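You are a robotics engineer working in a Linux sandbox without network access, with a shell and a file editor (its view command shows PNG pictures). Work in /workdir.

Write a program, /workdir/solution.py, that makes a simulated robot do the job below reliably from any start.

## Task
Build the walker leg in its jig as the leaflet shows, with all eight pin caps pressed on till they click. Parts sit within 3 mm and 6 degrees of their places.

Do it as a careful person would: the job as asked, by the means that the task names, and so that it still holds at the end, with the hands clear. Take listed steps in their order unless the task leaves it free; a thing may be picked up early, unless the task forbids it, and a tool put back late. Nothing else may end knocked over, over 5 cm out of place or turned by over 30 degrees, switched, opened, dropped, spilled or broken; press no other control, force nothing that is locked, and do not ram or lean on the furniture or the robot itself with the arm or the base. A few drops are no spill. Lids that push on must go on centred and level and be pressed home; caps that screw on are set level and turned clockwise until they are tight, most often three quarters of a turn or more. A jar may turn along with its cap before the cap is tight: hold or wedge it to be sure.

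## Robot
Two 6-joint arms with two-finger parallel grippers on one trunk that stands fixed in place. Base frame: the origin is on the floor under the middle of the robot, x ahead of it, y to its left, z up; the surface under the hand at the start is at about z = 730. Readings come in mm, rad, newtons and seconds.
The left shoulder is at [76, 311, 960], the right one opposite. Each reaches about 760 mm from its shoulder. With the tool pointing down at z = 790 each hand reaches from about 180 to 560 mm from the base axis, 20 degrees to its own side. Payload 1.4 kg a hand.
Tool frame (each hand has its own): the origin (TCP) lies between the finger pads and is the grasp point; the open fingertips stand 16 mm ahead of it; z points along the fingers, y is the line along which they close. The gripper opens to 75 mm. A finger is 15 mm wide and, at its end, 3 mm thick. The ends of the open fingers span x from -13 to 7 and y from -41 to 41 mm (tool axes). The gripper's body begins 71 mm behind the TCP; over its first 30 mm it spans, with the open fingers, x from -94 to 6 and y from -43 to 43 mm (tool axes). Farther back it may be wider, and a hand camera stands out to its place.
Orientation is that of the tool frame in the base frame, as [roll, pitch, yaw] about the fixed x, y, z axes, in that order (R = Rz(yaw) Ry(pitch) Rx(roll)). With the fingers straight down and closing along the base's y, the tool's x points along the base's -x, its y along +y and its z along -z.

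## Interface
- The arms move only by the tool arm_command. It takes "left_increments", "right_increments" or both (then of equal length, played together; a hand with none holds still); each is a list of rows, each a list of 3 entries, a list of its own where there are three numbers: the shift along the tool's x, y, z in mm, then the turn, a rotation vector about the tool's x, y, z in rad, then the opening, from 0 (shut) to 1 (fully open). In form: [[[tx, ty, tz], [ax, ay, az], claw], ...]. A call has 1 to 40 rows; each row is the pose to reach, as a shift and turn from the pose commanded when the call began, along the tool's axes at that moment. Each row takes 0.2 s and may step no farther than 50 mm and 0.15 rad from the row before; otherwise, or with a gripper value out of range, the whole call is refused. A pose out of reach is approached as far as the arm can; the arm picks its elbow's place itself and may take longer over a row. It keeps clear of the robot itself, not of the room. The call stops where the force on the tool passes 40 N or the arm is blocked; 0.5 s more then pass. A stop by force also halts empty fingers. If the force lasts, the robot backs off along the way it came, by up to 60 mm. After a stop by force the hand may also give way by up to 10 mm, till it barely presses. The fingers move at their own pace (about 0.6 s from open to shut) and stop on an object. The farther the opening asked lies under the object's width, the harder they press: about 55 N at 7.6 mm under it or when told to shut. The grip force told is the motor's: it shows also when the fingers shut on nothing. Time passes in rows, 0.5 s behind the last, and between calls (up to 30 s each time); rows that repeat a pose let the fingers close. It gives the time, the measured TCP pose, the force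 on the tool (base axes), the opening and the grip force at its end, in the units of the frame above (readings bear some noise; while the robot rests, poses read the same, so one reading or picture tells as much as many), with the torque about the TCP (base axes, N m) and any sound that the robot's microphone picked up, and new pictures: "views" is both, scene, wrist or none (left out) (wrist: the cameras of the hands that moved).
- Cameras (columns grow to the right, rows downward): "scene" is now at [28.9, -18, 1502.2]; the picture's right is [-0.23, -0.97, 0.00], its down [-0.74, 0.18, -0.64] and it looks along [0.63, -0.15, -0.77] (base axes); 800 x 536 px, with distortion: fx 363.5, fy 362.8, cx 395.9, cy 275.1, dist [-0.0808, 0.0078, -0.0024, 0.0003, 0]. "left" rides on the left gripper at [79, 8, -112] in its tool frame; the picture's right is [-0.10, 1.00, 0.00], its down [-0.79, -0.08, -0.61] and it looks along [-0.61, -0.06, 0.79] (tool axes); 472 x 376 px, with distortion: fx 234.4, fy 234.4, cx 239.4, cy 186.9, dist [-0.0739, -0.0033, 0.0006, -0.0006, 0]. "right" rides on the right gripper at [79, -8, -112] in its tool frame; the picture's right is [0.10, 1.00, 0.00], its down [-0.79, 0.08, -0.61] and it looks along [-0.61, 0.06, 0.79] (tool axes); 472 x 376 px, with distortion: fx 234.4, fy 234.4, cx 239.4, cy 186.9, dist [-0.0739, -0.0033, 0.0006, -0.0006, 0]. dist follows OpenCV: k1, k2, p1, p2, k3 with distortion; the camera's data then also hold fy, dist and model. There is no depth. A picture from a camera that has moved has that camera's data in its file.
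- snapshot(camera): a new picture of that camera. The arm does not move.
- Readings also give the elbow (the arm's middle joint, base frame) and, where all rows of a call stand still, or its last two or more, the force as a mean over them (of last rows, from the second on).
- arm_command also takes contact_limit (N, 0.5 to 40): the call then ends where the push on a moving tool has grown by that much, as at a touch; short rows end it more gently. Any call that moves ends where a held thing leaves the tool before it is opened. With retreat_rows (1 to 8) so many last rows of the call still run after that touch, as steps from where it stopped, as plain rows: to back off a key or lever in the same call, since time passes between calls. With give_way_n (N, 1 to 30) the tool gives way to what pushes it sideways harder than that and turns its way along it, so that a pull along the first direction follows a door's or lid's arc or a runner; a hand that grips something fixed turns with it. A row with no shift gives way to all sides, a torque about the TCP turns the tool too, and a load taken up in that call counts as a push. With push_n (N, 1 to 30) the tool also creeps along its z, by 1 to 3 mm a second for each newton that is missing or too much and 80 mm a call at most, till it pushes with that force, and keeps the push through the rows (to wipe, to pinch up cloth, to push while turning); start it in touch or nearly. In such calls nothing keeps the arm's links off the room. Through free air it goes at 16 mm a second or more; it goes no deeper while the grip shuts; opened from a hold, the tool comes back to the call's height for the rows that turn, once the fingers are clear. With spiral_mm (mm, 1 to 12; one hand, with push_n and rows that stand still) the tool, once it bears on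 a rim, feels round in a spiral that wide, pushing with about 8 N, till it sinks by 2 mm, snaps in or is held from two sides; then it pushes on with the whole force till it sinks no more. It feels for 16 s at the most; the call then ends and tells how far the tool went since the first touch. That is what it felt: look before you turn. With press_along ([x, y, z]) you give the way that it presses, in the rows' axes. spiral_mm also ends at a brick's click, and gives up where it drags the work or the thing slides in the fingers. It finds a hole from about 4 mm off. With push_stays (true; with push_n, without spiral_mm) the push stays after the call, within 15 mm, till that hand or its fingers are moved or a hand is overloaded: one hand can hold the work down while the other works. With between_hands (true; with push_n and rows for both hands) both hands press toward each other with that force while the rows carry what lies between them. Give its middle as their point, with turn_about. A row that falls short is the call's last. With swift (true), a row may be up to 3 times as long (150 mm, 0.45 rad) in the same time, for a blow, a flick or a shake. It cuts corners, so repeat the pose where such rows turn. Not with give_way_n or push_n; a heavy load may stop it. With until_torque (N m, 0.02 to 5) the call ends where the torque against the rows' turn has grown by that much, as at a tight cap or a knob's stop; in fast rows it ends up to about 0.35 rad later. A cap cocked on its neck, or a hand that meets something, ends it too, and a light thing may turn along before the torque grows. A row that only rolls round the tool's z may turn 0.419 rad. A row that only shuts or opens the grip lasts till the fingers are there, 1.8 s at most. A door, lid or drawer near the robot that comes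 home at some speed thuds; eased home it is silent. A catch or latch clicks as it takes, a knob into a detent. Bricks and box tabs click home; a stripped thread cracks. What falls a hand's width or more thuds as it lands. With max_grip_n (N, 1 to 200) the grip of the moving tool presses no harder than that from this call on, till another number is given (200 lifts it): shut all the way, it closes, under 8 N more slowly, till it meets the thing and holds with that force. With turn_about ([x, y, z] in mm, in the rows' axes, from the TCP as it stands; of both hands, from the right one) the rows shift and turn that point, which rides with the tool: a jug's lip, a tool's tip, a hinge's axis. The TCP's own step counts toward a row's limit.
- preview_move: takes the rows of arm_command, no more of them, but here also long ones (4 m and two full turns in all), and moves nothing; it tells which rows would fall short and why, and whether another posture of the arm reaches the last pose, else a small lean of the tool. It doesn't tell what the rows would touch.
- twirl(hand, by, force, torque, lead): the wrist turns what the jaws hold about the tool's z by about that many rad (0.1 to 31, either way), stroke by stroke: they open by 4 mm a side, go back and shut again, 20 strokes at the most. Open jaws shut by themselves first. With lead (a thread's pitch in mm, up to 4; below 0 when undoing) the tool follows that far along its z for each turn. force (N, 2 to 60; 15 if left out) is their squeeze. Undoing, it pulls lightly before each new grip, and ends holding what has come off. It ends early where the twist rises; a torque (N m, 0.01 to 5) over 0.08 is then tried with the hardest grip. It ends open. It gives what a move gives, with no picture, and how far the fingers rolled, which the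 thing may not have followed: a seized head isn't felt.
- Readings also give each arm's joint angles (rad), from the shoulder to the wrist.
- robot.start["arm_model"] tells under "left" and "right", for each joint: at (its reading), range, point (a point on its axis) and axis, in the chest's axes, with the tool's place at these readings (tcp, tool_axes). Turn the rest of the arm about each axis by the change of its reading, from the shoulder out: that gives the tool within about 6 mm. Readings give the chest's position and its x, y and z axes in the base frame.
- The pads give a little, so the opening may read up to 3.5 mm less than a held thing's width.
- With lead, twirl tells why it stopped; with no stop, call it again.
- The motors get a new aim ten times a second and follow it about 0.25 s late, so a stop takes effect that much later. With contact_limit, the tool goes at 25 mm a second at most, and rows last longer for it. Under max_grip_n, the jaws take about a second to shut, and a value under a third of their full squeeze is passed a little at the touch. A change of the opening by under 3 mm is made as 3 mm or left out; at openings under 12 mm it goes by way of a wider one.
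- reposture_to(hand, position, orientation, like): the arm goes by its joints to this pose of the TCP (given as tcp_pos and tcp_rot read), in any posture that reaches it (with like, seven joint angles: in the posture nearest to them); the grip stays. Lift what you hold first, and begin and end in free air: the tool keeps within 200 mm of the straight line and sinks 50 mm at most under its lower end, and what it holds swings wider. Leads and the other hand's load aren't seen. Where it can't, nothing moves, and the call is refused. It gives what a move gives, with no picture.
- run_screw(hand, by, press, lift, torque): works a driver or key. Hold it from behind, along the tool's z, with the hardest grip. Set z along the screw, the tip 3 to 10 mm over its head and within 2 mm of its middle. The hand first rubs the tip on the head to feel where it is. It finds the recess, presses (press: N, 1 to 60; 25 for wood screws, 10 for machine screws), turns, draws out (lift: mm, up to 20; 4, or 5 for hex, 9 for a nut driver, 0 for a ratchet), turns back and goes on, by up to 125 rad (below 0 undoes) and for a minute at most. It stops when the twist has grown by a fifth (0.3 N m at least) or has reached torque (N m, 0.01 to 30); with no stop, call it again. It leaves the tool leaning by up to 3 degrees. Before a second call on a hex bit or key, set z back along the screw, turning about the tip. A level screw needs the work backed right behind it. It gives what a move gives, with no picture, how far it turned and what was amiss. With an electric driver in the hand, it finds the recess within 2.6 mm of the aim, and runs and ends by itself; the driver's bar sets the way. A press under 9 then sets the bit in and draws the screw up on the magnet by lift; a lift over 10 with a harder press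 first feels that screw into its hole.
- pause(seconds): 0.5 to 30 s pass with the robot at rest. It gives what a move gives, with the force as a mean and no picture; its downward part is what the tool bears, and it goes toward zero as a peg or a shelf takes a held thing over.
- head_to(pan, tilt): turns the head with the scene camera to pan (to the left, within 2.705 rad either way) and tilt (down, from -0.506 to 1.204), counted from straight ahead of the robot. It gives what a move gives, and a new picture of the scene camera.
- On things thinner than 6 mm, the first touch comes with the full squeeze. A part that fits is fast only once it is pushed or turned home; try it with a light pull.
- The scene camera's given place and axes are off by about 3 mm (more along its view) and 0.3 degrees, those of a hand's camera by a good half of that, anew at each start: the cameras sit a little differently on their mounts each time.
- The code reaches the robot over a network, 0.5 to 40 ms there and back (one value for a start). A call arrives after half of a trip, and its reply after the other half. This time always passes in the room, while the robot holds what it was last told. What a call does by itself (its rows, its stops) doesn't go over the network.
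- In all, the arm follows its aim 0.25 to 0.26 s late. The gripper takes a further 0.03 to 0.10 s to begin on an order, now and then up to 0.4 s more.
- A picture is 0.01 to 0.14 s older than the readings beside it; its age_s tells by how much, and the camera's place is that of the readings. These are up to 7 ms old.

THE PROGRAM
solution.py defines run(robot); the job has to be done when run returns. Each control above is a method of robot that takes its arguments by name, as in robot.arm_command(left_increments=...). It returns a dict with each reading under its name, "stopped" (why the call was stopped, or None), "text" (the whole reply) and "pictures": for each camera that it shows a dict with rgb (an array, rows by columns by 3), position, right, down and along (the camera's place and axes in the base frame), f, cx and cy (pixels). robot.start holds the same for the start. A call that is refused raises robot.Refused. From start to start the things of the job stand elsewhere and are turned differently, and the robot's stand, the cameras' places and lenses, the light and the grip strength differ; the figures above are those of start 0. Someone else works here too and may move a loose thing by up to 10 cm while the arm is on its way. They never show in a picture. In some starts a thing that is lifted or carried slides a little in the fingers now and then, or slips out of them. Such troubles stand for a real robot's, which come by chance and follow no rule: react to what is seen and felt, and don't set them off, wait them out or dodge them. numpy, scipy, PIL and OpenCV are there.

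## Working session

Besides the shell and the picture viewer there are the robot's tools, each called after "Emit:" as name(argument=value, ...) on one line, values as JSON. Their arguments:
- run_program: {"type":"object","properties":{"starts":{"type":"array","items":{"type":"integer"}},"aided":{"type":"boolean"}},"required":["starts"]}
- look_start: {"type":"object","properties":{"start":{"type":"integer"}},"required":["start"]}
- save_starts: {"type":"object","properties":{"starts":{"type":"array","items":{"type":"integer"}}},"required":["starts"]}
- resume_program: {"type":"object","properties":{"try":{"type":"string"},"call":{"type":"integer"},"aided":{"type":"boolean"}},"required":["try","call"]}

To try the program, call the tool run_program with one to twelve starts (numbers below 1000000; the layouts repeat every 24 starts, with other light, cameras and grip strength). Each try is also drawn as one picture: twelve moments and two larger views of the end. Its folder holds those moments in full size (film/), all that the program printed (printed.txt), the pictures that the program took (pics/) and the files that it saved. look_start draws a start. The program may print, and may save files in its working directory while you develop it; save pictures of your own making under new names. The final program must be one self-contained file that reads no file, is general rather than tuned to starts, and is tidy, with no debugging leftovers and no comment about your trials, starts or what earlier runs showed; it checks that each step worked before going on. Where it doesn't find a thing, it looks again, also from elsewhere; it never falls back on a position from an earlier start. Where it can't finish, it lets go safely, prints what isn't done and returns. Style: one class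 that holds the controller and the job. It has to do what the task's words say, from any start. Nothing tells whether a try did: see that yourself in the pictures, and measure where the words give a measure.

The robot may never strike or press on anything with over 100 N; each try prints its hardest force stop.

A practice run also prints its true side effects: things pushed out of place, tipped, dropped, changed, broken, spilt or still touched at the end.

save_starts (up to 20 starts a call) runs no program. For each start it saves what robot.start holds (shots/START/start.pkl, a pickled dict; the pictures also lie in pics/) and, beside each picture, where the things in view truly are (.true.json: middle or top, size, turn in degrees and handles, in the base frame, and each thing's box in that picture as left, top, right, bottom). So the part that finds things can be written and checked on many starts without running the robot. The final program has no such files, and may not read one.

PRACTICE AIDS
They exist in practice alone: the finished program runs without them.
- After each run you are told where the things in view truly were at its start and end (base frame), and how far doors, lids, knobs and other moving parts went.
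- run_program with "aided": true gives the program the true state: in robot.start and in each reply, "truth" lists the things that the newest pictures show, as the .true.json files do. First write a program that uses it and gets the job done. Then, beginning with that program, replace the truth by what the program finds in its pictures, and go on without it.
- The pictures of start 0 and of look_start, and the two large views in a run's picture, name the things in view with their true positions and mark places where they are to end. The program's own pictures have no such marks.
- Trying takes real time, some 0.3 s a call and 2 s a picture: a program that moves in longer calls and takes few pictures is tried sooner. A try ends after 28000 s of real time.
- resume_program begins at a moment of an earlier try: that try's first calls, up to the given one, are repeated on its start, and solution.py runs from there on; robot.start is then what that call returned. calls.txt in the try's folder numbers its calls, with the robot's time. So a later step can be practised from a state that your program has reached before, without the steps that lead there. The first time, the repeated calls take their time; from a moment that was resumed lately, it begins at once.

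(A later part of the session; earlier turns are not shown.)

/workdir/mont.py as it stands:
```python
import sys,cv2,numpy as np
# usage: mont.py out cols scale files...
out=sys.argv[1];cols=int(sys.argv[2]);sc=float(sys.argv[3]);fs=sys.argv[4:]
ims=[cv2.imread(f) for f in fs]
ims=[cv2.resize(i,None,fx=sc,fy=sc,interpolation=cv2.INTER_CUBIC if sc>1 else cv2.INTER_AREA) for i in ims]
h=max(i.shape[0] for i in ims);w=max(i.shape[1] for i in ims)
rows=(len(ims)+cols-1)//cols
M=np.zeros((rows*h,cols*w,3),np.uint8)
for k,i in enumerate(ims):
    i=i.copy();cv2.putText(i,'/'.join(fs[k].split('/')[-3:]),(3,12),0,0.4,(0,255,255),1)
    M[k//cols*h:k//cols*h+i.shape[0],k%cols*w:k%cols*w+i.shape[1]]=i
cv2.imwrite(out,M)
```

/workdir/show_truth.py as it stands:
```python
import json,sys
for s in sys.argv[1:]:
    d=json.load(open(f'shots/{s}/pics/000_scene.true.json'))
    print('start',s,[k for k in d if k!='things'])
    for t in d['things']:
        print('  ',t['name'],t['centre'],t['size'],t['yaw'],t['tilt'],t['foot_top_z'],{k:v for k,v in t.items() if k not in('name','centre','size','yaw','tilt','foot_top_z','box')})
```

```bash
cd /workdir; python3 mont.py /tmp/m.png 2 1 shots/{7,9,14,15,20,22}/pics/000_scene.png; python3 show_truth.py 7 9 14 22
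```

```text
start 7 ['time_s']
   leg jig [392.0, -42.0, 751.0] [300.0, 118.0, 18.0] -90.0 0 [742.0, 760.0] {}
   hip block [564.0, 325.0, 755.0] [49.0, 54.0, 32.0] 31.0 15 [730.0, 780.0] {}
   knee block [424.0, 320.0, 756.0] [52.0, 54.0, 32.0] 41.0 18 [729.0, 782.0] {}
   foot block [545.0, 52.0, 758.0] [40.0, 79.0, 32.0] -56.0 0 [742.0, 774.0] {}
   foot sole [255.0, -67.0, 738.0] [18.0, 84.0, 16.0] 87.0 90 [720.0, 756.0] {}
   thigh link [361.0, 193.0, 746.0] [89.0, 14.0, 8.0] -172.0 0 [742.0, 750.0] {}
   thigh link [273.0, 55.0, 746.0] [89.0, 14.0, 8.0] -144.0 0 [742.0, 750.0] {}
   shin link [256.0, 258.0, 740.0] [104.0, 14.0, 8.0] -102.0 23 [729.0, 751.0] {}
   shin link [517.0, -309.0, 746.0] [104.0, 14.0, 8.0] -80.0 0 [742.0, 750.0] {}
   pin cap [532.0, -115.0, 748.0] [14.0, 14.0, 12.0] -48.0 0 [742.0, 754.0] {}
   pin cap [403.0, -380.0, 748.0] [14.0, 14.0, 12.0] 34.0 0 [742.0, 754.0] {}
   pin cap [548.0, -187.0, 748.0] [14.0, 14.0, 12.0] -117.0 0 [742.0, 754.0] {}
   pin cap [281.0, -312.0, 748.0] [14.0, 14.0, 12.0] 87.0 0 [742.0, 754.0] {}
   pin cap [454.0, -281.0, 748.0] [14.0, 14.0, 12.0] 77.0 0 [742.0, 754.0] {}
   pin cap [342.0, -354.0, 748.0] [14.0, 14.0, 12.0] 17.0 0 [742.0, 754.0] {}
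   pin cap [601.0, -131.0, 736.0] [14.0, 14.0, 12.0] -11.0 0 [730.0, 742.0] {}
start 9 ['time_s']
   leg jig [392.0, -92.0, 751.0] [300.0, 118.0, 18.0] -90.0 0 [742.0, 760.0] {}
   hip block [584.0, -136.0, 758.0] [49.0, 54.0, 32.0] 137.0 0 [742.0, 774.0] {}
   knee block [602.0, 204.0, 755.0] [52.0, 54.0, 32.0] -124.0 17 [729.0, 781.0] {}
   foot block [534.0, 19.0, 758.0] [40.0, 79.0, 32.0] -86.0 0 [742.0, 774.0] {}
   foot sole [604.0, -230.0, 739.0] [18.0, 84.0, 16.0] 4.0 90 [730.0, 748.0] {}
   thigh link [334.0, 200.0, 746.0] [89.0, 14.0, 8.0] 172.0 0 [742.0, 750.0] {}
   thigh link [453.0, 145.0, 746.0] [89.0, 14.0, 8.0] 112.0 0 [742.0, 750.0] {}
   shin link [283.0, 9.0, 746.0] [104.0, 14.0, 8.0] 83.0 0 [742.0, 750.0] {}
   shin link [530.0, -46.0, 746.0] [104.0, 14.0, 8.0] 23.0 0 [742.0, 750.0] {}
   pin cap [275.0, -277.0, 748.0] [14.0, 14.0, 12.0] 43.0 0 [742.0, 754.0] {}
   pin cap [351.0, -436.0, 748.0] [14.0, 14.0, 12.0] -141.0 0 [742.0, 754.0] {}
   pin cap [358.0, -360.0, 748.0] [14.0, 14.0, 12.0] 86.0 0 [742.0, 754.0] {}
   pin cap [527.0, -374.0, 748.0] [14.0, 14.0, 12.0] 142.0 0 [742.0, 754.0] {}
   pin cap [398.0, -373.0, 748.0] [14.0, 14.0, 12.0] -15.0 0 [742.0, 754.0] {}
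   pin cap [452.0, -362.0, 748.0] [14.0, 14.0, 12.0] 94.0 0 [742.0, 754.0] {}
   pin cap [496.0, -112.0, 748.0] [14.0, 14.0, 12.0] -64.0 0 [742.0, 754.0] {}
start 14 ['time_s']
   leg jig [349.0, -21.0, 751.0] [300.0, 118.0, 18.0] 89.0 0 [742.0, 760.0] {}
   hip block [395.0, 277.0, 758.0] [49.0, 54.0, 32.0] 123.0 0 [742.0, 774.0] {}
   knee block [474.0, -45.0, 758.0] [52.0, 54.0, 32.0] -155.0 0 [742.0, 774.0] {}
   foot block [479.0, 60.0, 758.0] [40.0, 79.0, 32.0] -9.0 0 [742.0, 774.0] {}
   foot sole [549.0, -337.0, 750.0] [18.0, 84.0, 16.0] -13.0 0 [742.0, 758.0] {}
   thigh link [445.0, 205.0, 746.0] [89.0, 14.0, 8.0] 0.0 0 [742.0, 750.0] {}
   thigh link [548.0, 325.0, 741.0] [89.0, 14.0, 8.0] 154.0 19 [729.0, 753.0] {}
   shin link [273.0, 220.0, 746.0] [104.0, 14.0, 8.0] -112.0 0 [742.0, 750.0] {}
   shin link [604.0, -46.0, 734.0] [104.0, 14.0, 8.0] 96.0 0 [730.0, 738.0] {}
   pin cap [492.0, -333.0, 748.0] [14.0, 14.0, 12.0] -3.0 0 [742.0, 754.0] {}
   pin cap [441.0, -237.0, 748.0] [14.0, 14.0, 12.0] 46.0 0 [742.0, 754.0] {}
   pin cap [600.0, -176.0, 736.0] [14.0, 14.0, 12.0] -168.0 0 [730.0, 742.0] {}
   pin cap [532.0, -255.0, 748.0] [14.0, 14.0, 12.0] -178.0 0 [742.0, 754.0] {}
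   pin cap [603.0, -241.0, 736.0] [14.0, 14.0, 12.0] -172.0 0 [730.0, 742.0] {}
   pin cap [417.0, -205.0, 748.0] [14.0, 14.0, 12.0] 110.0 0 [742.0, 754.0] {}
   pin cap [425.0, -282.0, 748.0] [14.0, 14.0, 12.0] 35.0 0 [742.0, 754.0] {}
start 22 ['time_s']
   leg jig [256.0, -134.0, 751.0] [300.0, 118.0, 18.0] 93.0 0 [742.0, 760.0] {}
   hip block [500.0, 227.0, 754.0] [49.0, 54.0, 32.0] -152.0 16 [728.0, 779.0] {}
   knee block [516.0, 60.0, 758.0] [52.0, 54.0, 32.0] -62.0 0 [742.0, 774.0] {}
   foot block [487.0, -100.0, 758.0] [40.0, 79.0, 32.0] 52.0 0 [742.0, 774.0] {}
   foot sole [483.0, -340.0, 750.0] [18.0, 84.0, 16.0] 5.0 0 [742.0, 758.0] {}
   thigh link [279.0, 73.0, 746.0] [89.0, 14.0, 8.0] -17.0 0 [742.0, 750.0] {}
   thigh link [377.0, -123.0, 746.0] [89.0, 14.0, 8.0] 102.0 0 [742.0, 750.0] {}
   shin link [407.0, 89.0, 746.0] [104.0, 14.0, 8.0] 67.0 0 [742.0, 750.0] {}
   shin link [426.0, -465.0, 746.0] [104.0, 14.0, 8.0] 174.0 0 [742.0, 750.0] {}
   pin cap [354.0, -510.0, 736.0] [14.0, 14.0, 12.0] 158.0 0 [730.0, 742.0] {}
   pin cap [525.0, -360.0, 748.0] [14.0, 14.0, 12.0] -26.0 0 [742.0, 754.0] {}
   pin cap [478.0, -223.0, 748.0] [14.0, 14.0, 12.0] 59.0 0 [742.0, 754.0] {}
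   pin cap [576.0, -206.0, 737.0] [14.0, 14.0, 12.0] -116.0 86 [727.0, 746.0] {}
   pin cap [517.0, -325.0, 748.0] [14.0, 14.0, 12.0] 0.0 0 [742.0, 754.0] {}
   pin cap [392.0, -365.0, 748.0] [14.0, 14.0, 12.0] -121.0 0 [742.0, 754.0] {}
   pin cap [486.0, -268.0, 748.0] [14.0, 14.0, 12.0] 164.0 0 [742.0, 754.0] {}
```

View /tmp/m.png

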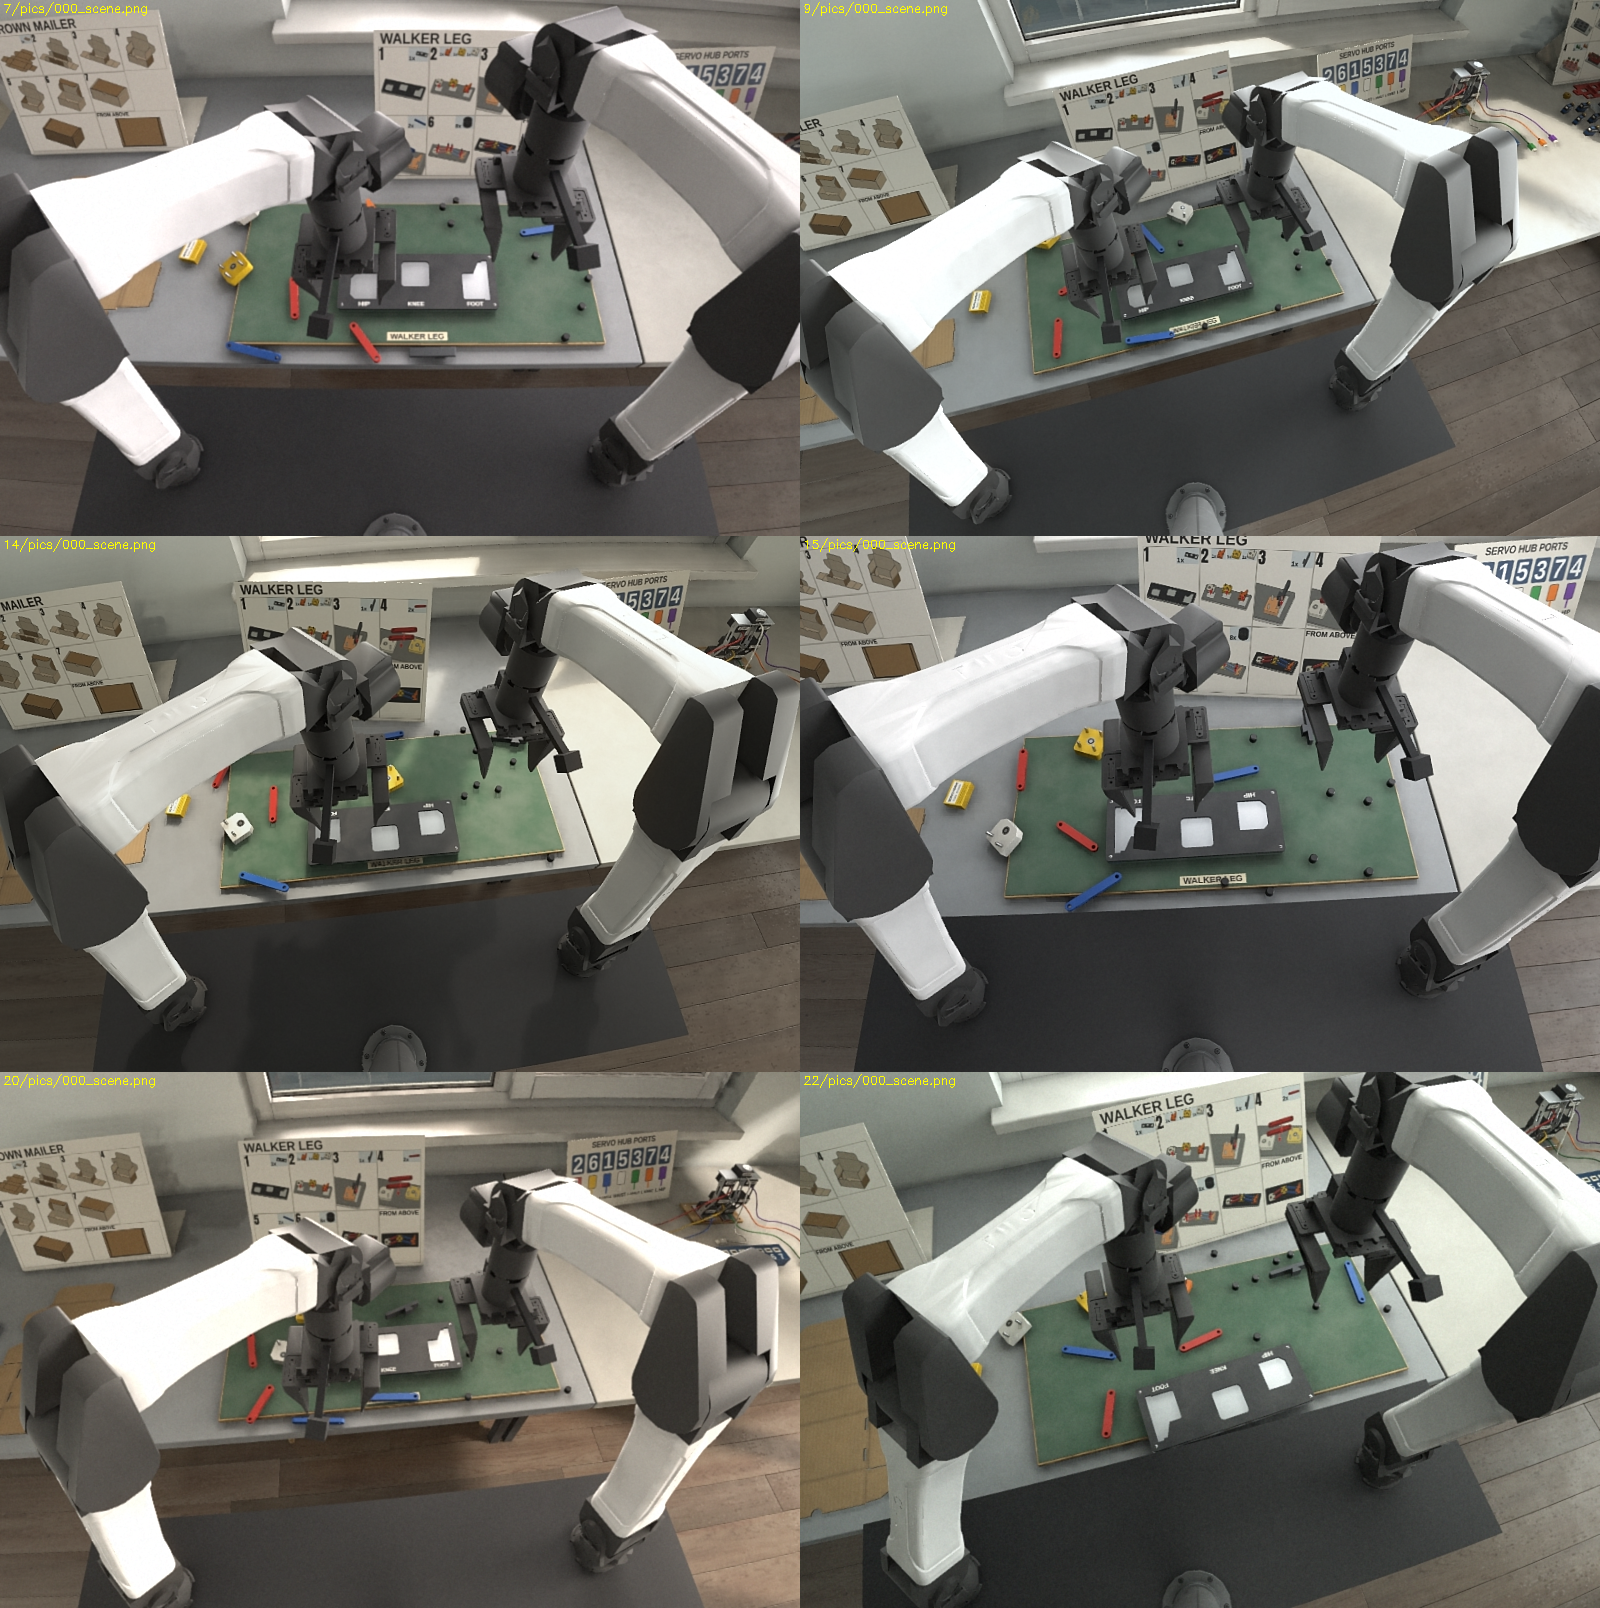

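View /workdir/runs/003_start2/pics/000_scene.png

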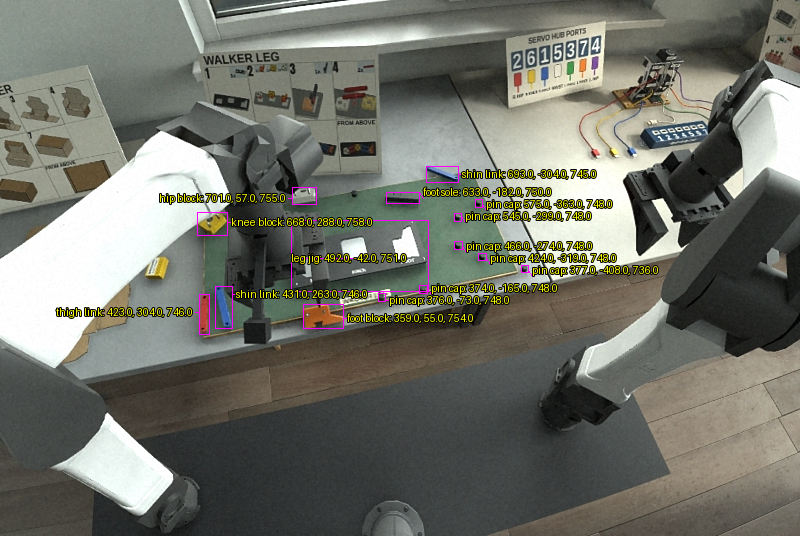

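```bash
cd /workdir; mkdir -p dev; cat > dev/base.py <<'E'
import numpy as np, pickle, os, sys, time
from scipy.spatial.transform import Rotation as Rot
def rpy(v): return Rot.from_euler('xyz',v).as_matrix()
DOWN=np.diag([-1.,1,-1])
def rz(a): return Rot.from_rotvec([0,0,a]).as_matrix()
def ry(a): return Rot.from_rotvec([0,a,0]).as_matrix()
def rx(a): return Rot.from_rotvec([a,0,0]).as_matrix()
def toolR(yaw,pitch=0,az=None):
    "yaw: turn about vertical; pitch: fingers lean toward azimuth az"
    az=yaw if az is None else az
    return rz(az)@ry(-pitch)@rz(yaw-az)@DOWN
class X:
    def __init__(s,robot):
        s.r=robot; s.last=robot.start; s.log=[('start',{},robot.start)]
        s.cmd={h:(np.array(robot.start[h+'_tcp_pos']),rpy(robot.start[h+'_tcp_rot'])) for h in('left','right')}
        s.claw={'left':1.,'right':1.}
    def call(s,name,**k):
        r=getattr(s.r,name)(**k); s.log.append((name,k,r,{h:s.cmd[h] for h in s.cmd}))
        if 'left_tcp_pos' in r: s.last=r
        return r
    def go(s,h,p,R,claw=None,step=40,views='none',hold=0,**k):
        p0,R0=s.cmd[h]; p=np.array(p,float)
        d=R0.T@(p-p0); w=Rot.from_matrix(R0.T@R).as_rotvec()
        n=int(max(1,np.ceil(np.linalg.norm(d)/step),np.ceil(np.linalg.norm(w)/0.14)))
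        if claw is not None: s.claw[h]=claw
        rows=[[list(d*i/n),list(w*i/n),s.claw[h]] for i in list(range(1,n+1))+[n]*hold]
        s.cmd[h]=(p,R)
        r=s.call('arm_command',**{h+'_increments':rows},views=views,**k)
        e=np.array(r[h+'_tcp_pos'])-p; a=np.degrees(Rot.from_matrix(rpy(r[h+'_tcp_rot'])@R.T).as_rotvec())
        print(len(s.log)-1,h,'to',p.round(1),'err',e.round(1),a.round(1),'F',r[h+'_contact_force'],'w',r[h+'_gripper_width'],r['stopped'])
        return r
    def save(s): pickle.dump(s.log,open('log.pkl','wb'))
E
cat > dev/e1.py <<'E'
def run(robot):
    print(os.getcwd(), os.listdir('.'), os.path.exists('/workdir/dev'), sys.version, os.cpu_count())
    x=X(robot)
    try:
        h='left'
        x.go(h,[400,250,950],toolR(-0.3,0.3),views='wrist')
        print(x.last['text'])
        for p,yaw,pi in [([600,100,940],-0.2,0.9),([660,60,960],-0.1,1.0),([660,60,860],-0.1,1.0),([670,130,960],0,1.0),([670,130,860],0,1.0),([620,130,1020],0,0.9)]:
            x.go(h,p,toolR(yaw,pi),views='wrist')
        x.go(h,[400,250,950],toolR(-0.3,0.3),views='wrist')
        h='right'
        x.go(h,[400,-250,950],toolR(0.3,0.3),views='wrist')
        for p,yaw,pi in [([600,-130,940],0.2,0.9),([660,-130,960],0.1,1.0),([660,-130,860],0.1,1.0),([660,-50,960],0.1,1.0),([660,-50,860],0.1,1.0)]:
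            x.go(h,p,toolR(yaw,pi),views='wrist')
        x.go(h,[400,-250,950],toolR(0.3,0.3),views='both')
        print(x.call('preview_move',right_increments=[[[-400,0,0],[0,0,0],1]])['text'])
    finally: x.save()
E
cat dev/base.py dev/e1.py > solution.py
python3 - <<'E'
import pickle,numpy as np,cv2
p=pickle.load(open('/workdir/shots/0/start.pkl','rb'))['pictures']['scene']
K=np.array([[p['f'],0,p['cx']],[0,p['fy'],p['cy']],[0,0,1]])
for uv in [(286,276),(430,255)]:
    a=cv2.undistortPoints(np.array([[uv]],float),K,p['dist'])[0,0]
    d=p['right']*a[0]+p['down']*a[1]+p['along']
    print(p['position']+d*(730-p['position'][2])/d[2])
E
```

```text
[728.57287087 129.21980336 730.        ]
[ 711.61311952 -284.35993708  730.        ]
```

Emit:
run_program(starts=[0], aided=true)

```text
start 0: the program ran to its end; ended at 23 s after 16 calls; force stops 0; side effects: none; picture: runs/004_start0/film.png
truly, at the start (base frame, mm): leg jig middle [442.0, -42.0, 751.0], turned -90.0 degrees; hip block middle [335.0, 77.0, 758.0], turned 4.0 degrees; knee block middle [649.0, 297.0, 756.0], turned 85.0 degrees; foot block middle [628.0, 142.0, 758.0], turned 134.0 degrees; foot sole middle [527.0, 194.0, 750.0], turned 15.0 degrees; thigh link middle [377.0, 289.0, 746.0], turned -168.0 degrees; thigh link middle [464.0, 197.0, 746.0], turned -92.0 degrees; shin link middle [380.0, 201.0, 746.0], turned -140.0 degrees; shin link middle [571.0, -203.0, 746.0], turned -116.0 degrees; pin cap middle [525.0, -125.0, 748.0], turned 178.0 degrees; pin cap middle [494.0, -234.0, 748.0], turned -1.0 degrees; pin cap middle [527.0, 84.0, 748.0], turned 103.0 degrees; pin cap middle [580.0, -287.0, 748.0], turned 31.0 degrees; pin cap middle [591.0, -331.0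, 748.0], turned 89.0 degrees; pin cap middle [547.0, 2.0, 748.0], turned 53.0 degrees; pin cap middle [504.0, -316.0, 748.0], turned 107.0 degrees
truly, at the end (base frame, mm): leg jig middle [442.0, -42.0, 751.0], turned -90.0 degrees; hip block middle [335.0, 77.0, 758.0], turned 4.0 degrees; knee block middle [649.0, 297.0, 756.0], turned 85.0 degrees; foot block middle [628.0, 142.0, 758.0], turned 134.0 degrees; foot sole middle [527.0, 194.0, 750.0], turned 15.0 degrees; thigh link middle [377.0, 289.0, 746.0], turned -168.0 degrees; thigh link middle [464.0, 197.0, 746.0], turned -92.0 degrees; shin link middle [380.0, 201.0, 746.0], turned -140.0 degrees; shin link middle [571.0, -203.0, 746.0], turned -116.0 degrees; pin cap middle [634.0, -219.0, 748.0], turned 152.0 degrees; pin cap middle [525.0, -125.0, 748.0], turned 178.0 degrees; pin cap middle [494.0, -234.0, 748.0], turned -1.0 degrees; pin cap middle [527.0, 84.0, 748.0], turned 103.0 degrees; pin cap middle [580.0, -287.0, 748.0], turned 31.0 degrees; pin cap middle [591.0, -331.0, 748.0], turned 89.0 degrees; pin cap middle [547.0, 2.0, 748.0], turned 53.0 degrees
ted.txt', 'pics'] True 3.13.15 (main, Aug  5 2026, 12:25:43) [GCC 15.3.0] 2
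1 left to [400. 250. 950.] err [-1.  -0.1  1.3] [-0.4  0.4  0.2] F [4.8, -0.7, 0.8] w 75.1 None
t: 2.0
left_tcp_pos: [399.0, 249.9, 951.3]
left_tcp_rot: [-3.133, 0.295, 2.847]
left_contact_force: [4.8, -0.7, 0.8]
left_moment: [0.08, 0.14, -0.06]
left_gripper_width: 75.1
left_grasp_force: 0.2
left_joint angles: [0.14, 0.171, 0.0, 1.742, 0.939, 1.517, -0.15]
left_elbow: [123.9, 291.0, 1220.2]
right_tcp_pos: [268.1, -458.3, 960.9]
right_tcp_rot: [-3.12, -0.003, 3.135]
right_contact_force: [0.2, -0.2, 0.1]
right_moment: [-0.02, 0.01, 0.0]
right_gripper_width: 75.1
right_grasp_force: 0.1
right_joint angles: [-0.552, 0.094, 0.0, 1.803, 1.236, 1.59, -0.545]
right_elbow: [98.0, -323.0, 1223.0]
left joints allow a turn about the tool's z of: [1.92, -2.269]
chest position: [0.0, -0.3, 960.1]
chest axes: [[1.0, 0.0, 0.0], [0.0, 1.0, 0.0], [0.0, 0.0, 1.0]]
head pan, tilt: [-0.236, 0.871]
2 left to [600. 100. 940.] err [-0.7  3.7  1.6] [-0.   0.5 -0.3] F [0.8, -1.0, 0.9] w 75.1 None
3 left to [660.  60. 960.] err [3.4 2.6 4.4] [-0.3 -0.2 -0.3] F [-10.2, 6.0, -2.1] w 75.1 None
4 left to [660.  60. 860.] err [ 4.6 -0.7  5.5] [-0.3 -0.1 -0.3] F [-2.4, 1.5, 1.8] w 75.1 None
5 left to [670. 130. 960.] err [-0.9 -0.5 -6.5] [ 0.2  0.5 -0.1] F [-2.6, 1.1, -3.0] w 75.1 None
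6 left to [670. 130. 860.] err [ 1.1 -2.5 -0.2] [ 0. -0. -0.] F [1.3, -1.4, 1.9] w 75.1 None
7 left to [ 620.  130. 1020.] err [ 2.2  2.4 -8.2] [0.4 0.7 0.2] F [0.9, 0.2, -1.6] w 75.1 None
8 left to [400. 250. 950.] err [ 1.8 -0.8  1.9] [ 0.3 -0.2  0.1] F [5.3, -1.1, 1.5] w 75.1 None
9 right to [ 400. -250.  950.] err [-3.8  1.5 -1.5] [-0.1  0.3  0.2] F [-4.5, -1.3, -0.8] w 75.1 None
10 right to [ 600. -130.  940.] err [-1.1 -2.3  1. ] [-0.   0.7  0.1] F [-7.2, -3.6, -1.8] w 75.1 None
11 right to [ 660. -130.  960.] err [-2.   3.7  5.8] [ 0.1 -0.3  0.6] F [3.2, 0.0, 1.2] w 75.1 None
12 right to [ 660. -130.  860.] err [1.4 1.  3.5] [ 0.1 -0.3  0.2] F [3.2, 1.1, 1.7] w 75.1 None
13 right to [660. -50. 960.] err [ 0.8 -0.5  5.8] [ 0.2 -0.6  0.1] F [-10.4, -5.4, -2.4] w 75.1 None
14 right to [660. -50. 860.] err [0.5 0.2 6.4] [ 0.  -0.1  0.1] F [-7.7, -4.6, 0.9] w 75.1 None
15 right to [ 400. -250.  950.] err [ 3.  -3.1 -0.8] [-0.  -0.2 -0.1] F [5.7, 0.9, 1.8] w 75.1 None
right hand would fall short: row 1 (row 1: joint 4 at its end (1 is at the shoulder); short by 252.0 mm and 0.0 rad; no clear posture reaches the last pose from here)
```

```bash
cd /workdir; ls runs/004_start0 runs/004_start0/*/; head -3 runs/004_start0/printed.txt; cat runs/004_start0/calls.txt | cut -c1-200 | head -5; cd runs/004_start0/pics; python3 /workdir/mont.py /tmp/m.png 4 1 $(ls *left.png *right.png | tail -n +3)
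```

```text
runs/004_start0:
calls.txt
film
film.png
log.pkl
pics
printed.txt
solution.py

runs/004_start0/film/:
00_0s.png
01_0s.png
02_6s.png
03_6s.png
04_12s.png
05_12s.png
06_18s.png
07_18s.png
08_23s.png
09_23s.png
10_23s.png
11_23s.png

runs/004_start0/pics/:
000_left.json
000_left.png
000_right.json
000_right.png
000_scene.json
000_scene.png
001_left.json
001_left.png
002_left.json
002_left.png
003_left.json
003_left.png
004_left.json
004_left.png
006_left.json
006_left.png
007_left.json
007_left.png
008_left.json
008_left.png
009_left.json
009_left.png
011_right.json
011_right.png
012_right.json
012_right.png
013_right.json
013_right.png
014_right.json
014_right.png
016_right.json
016_right.png
017_right.json
017_right.png
018_right.json
018_right.png
018_scene.json
018_scene.png
/workdir/runs/004_start0 ['.link', 'solution.py', 'printed.txt', 'pics'] True 3.13.15 (main, Aug  5 2026, 12:25:43) [GCC 15.3.0] 2
1 left to [400. 250. 950.] err [-1.  -0.1  1.3] [-0.4  0.4  0.2] F [4.8, -0.7, 0.8] w 75.1 None
t: 2.0
1 2.0 s arm_command
2 4.0 s arm_command
3 5.0 s arm_command
4 6.1 s arm_command
5 7.5 s arm_command
```

View /tmp/m.png

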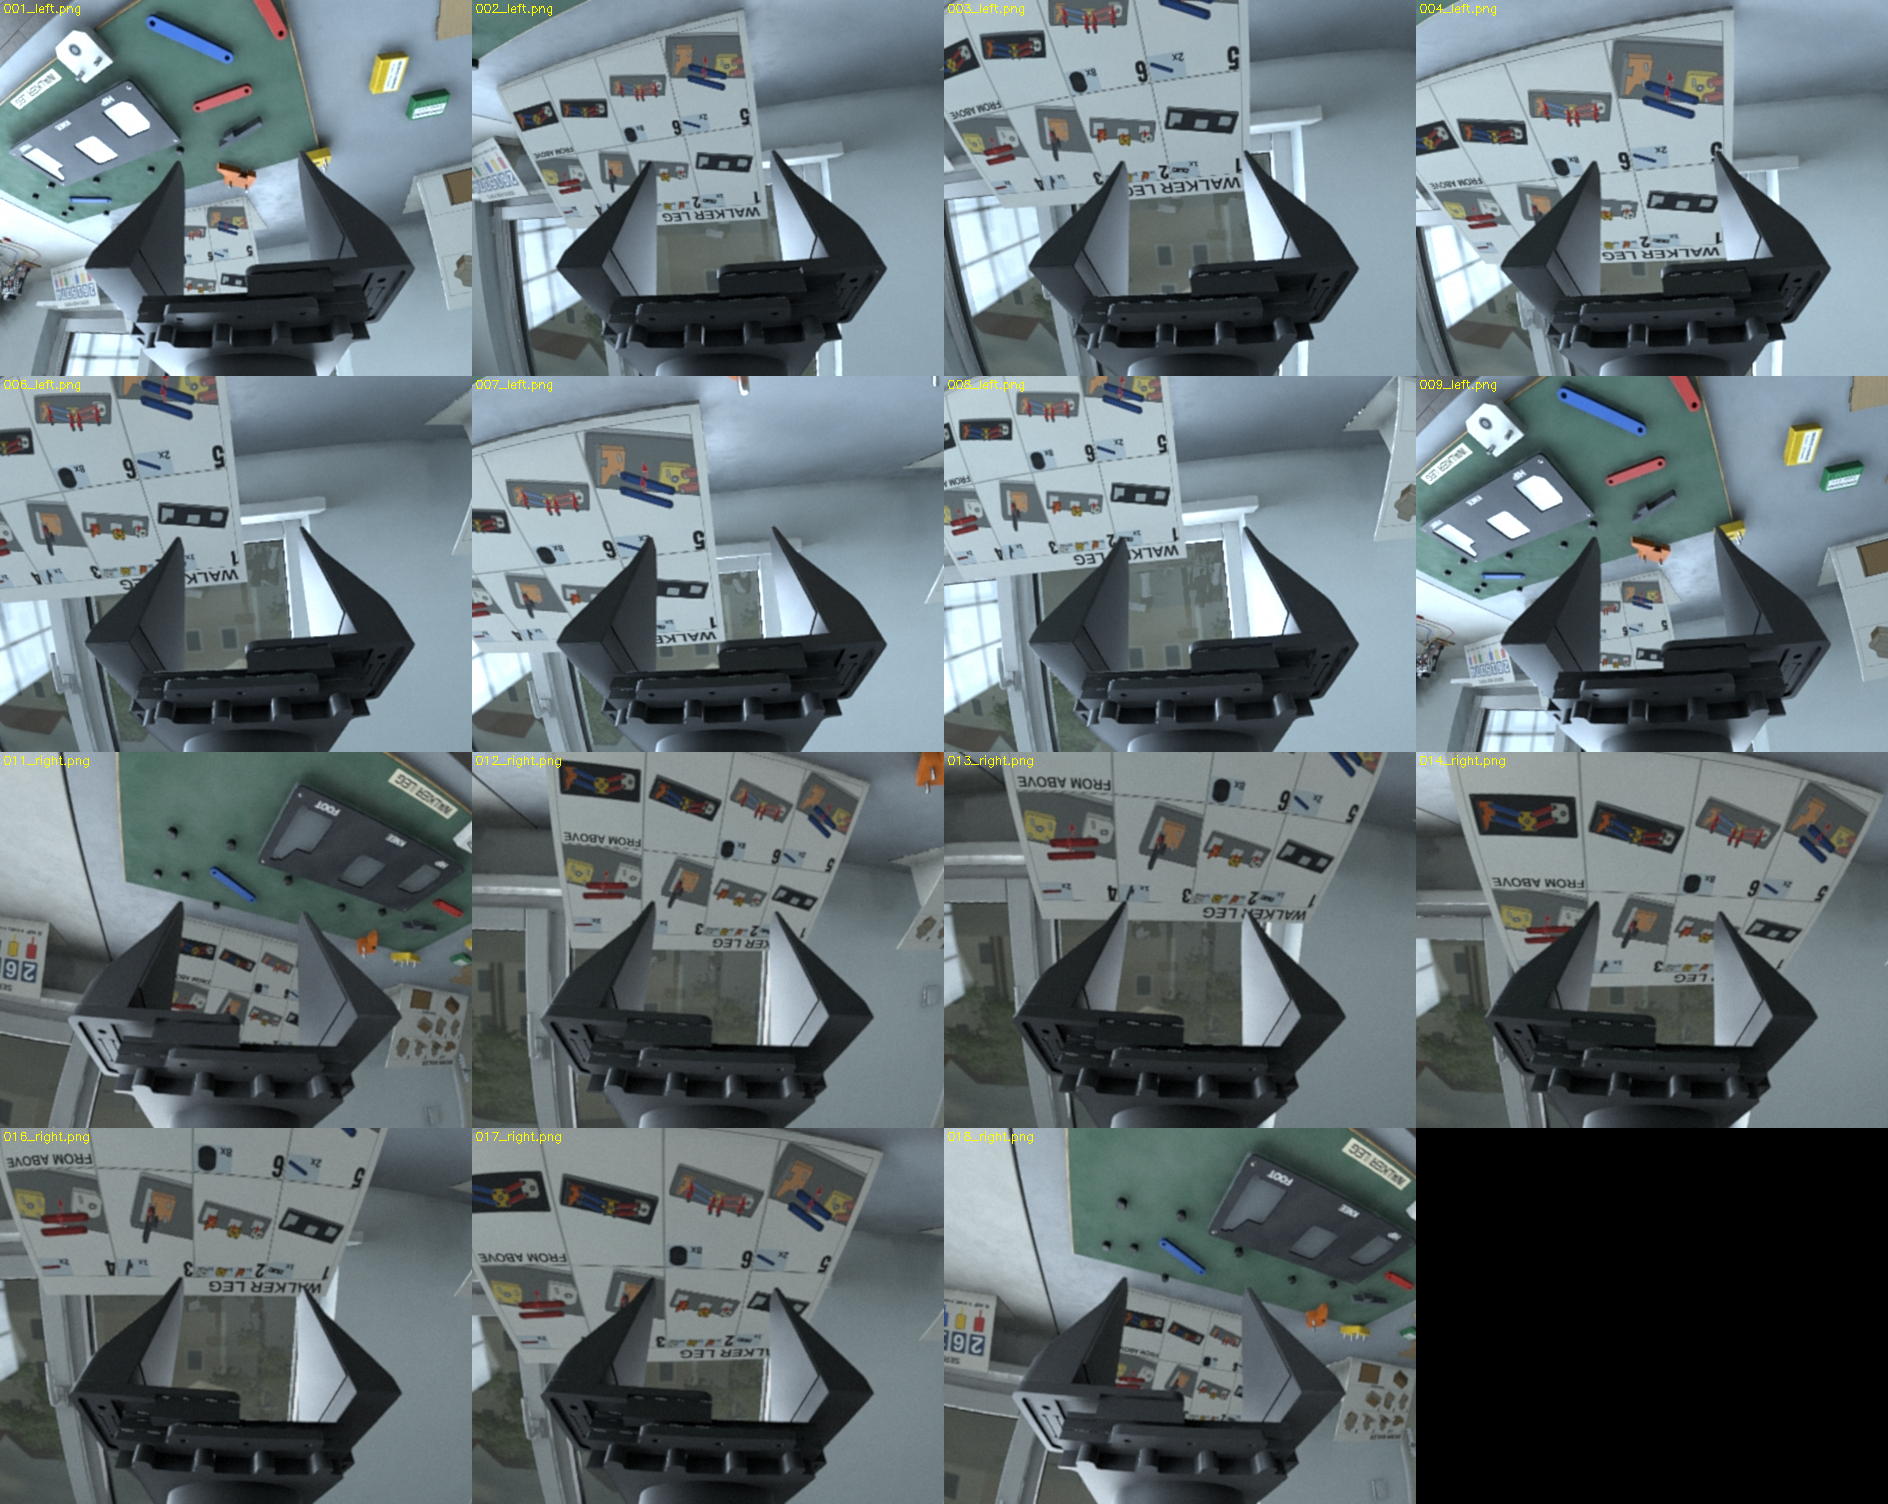

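```bash
cd /workdir/runs/004_start0/pics; python3 - <<'E'
import cv2,numpy as np
def c(f,x0,y0,x1,y1,s): return cv2.rotate(cv2.resize(cv2.imread(f)[y0:y1,x0:x1],None,fx=s,fy=s,interpolation=cv2.INTER_CUBIC),cv2.ROTATE_180)
a=c('016_right.png',0,20,340,170,4.5)
b=c('017_right.png',0,10,340,130,4.5)
d=c('014_right.png',30,20,370,90,4.5)
cv2.imwrite('/tmp/c.png',np.vstack([a,b,d]))
E
```

```text
(no output)
```

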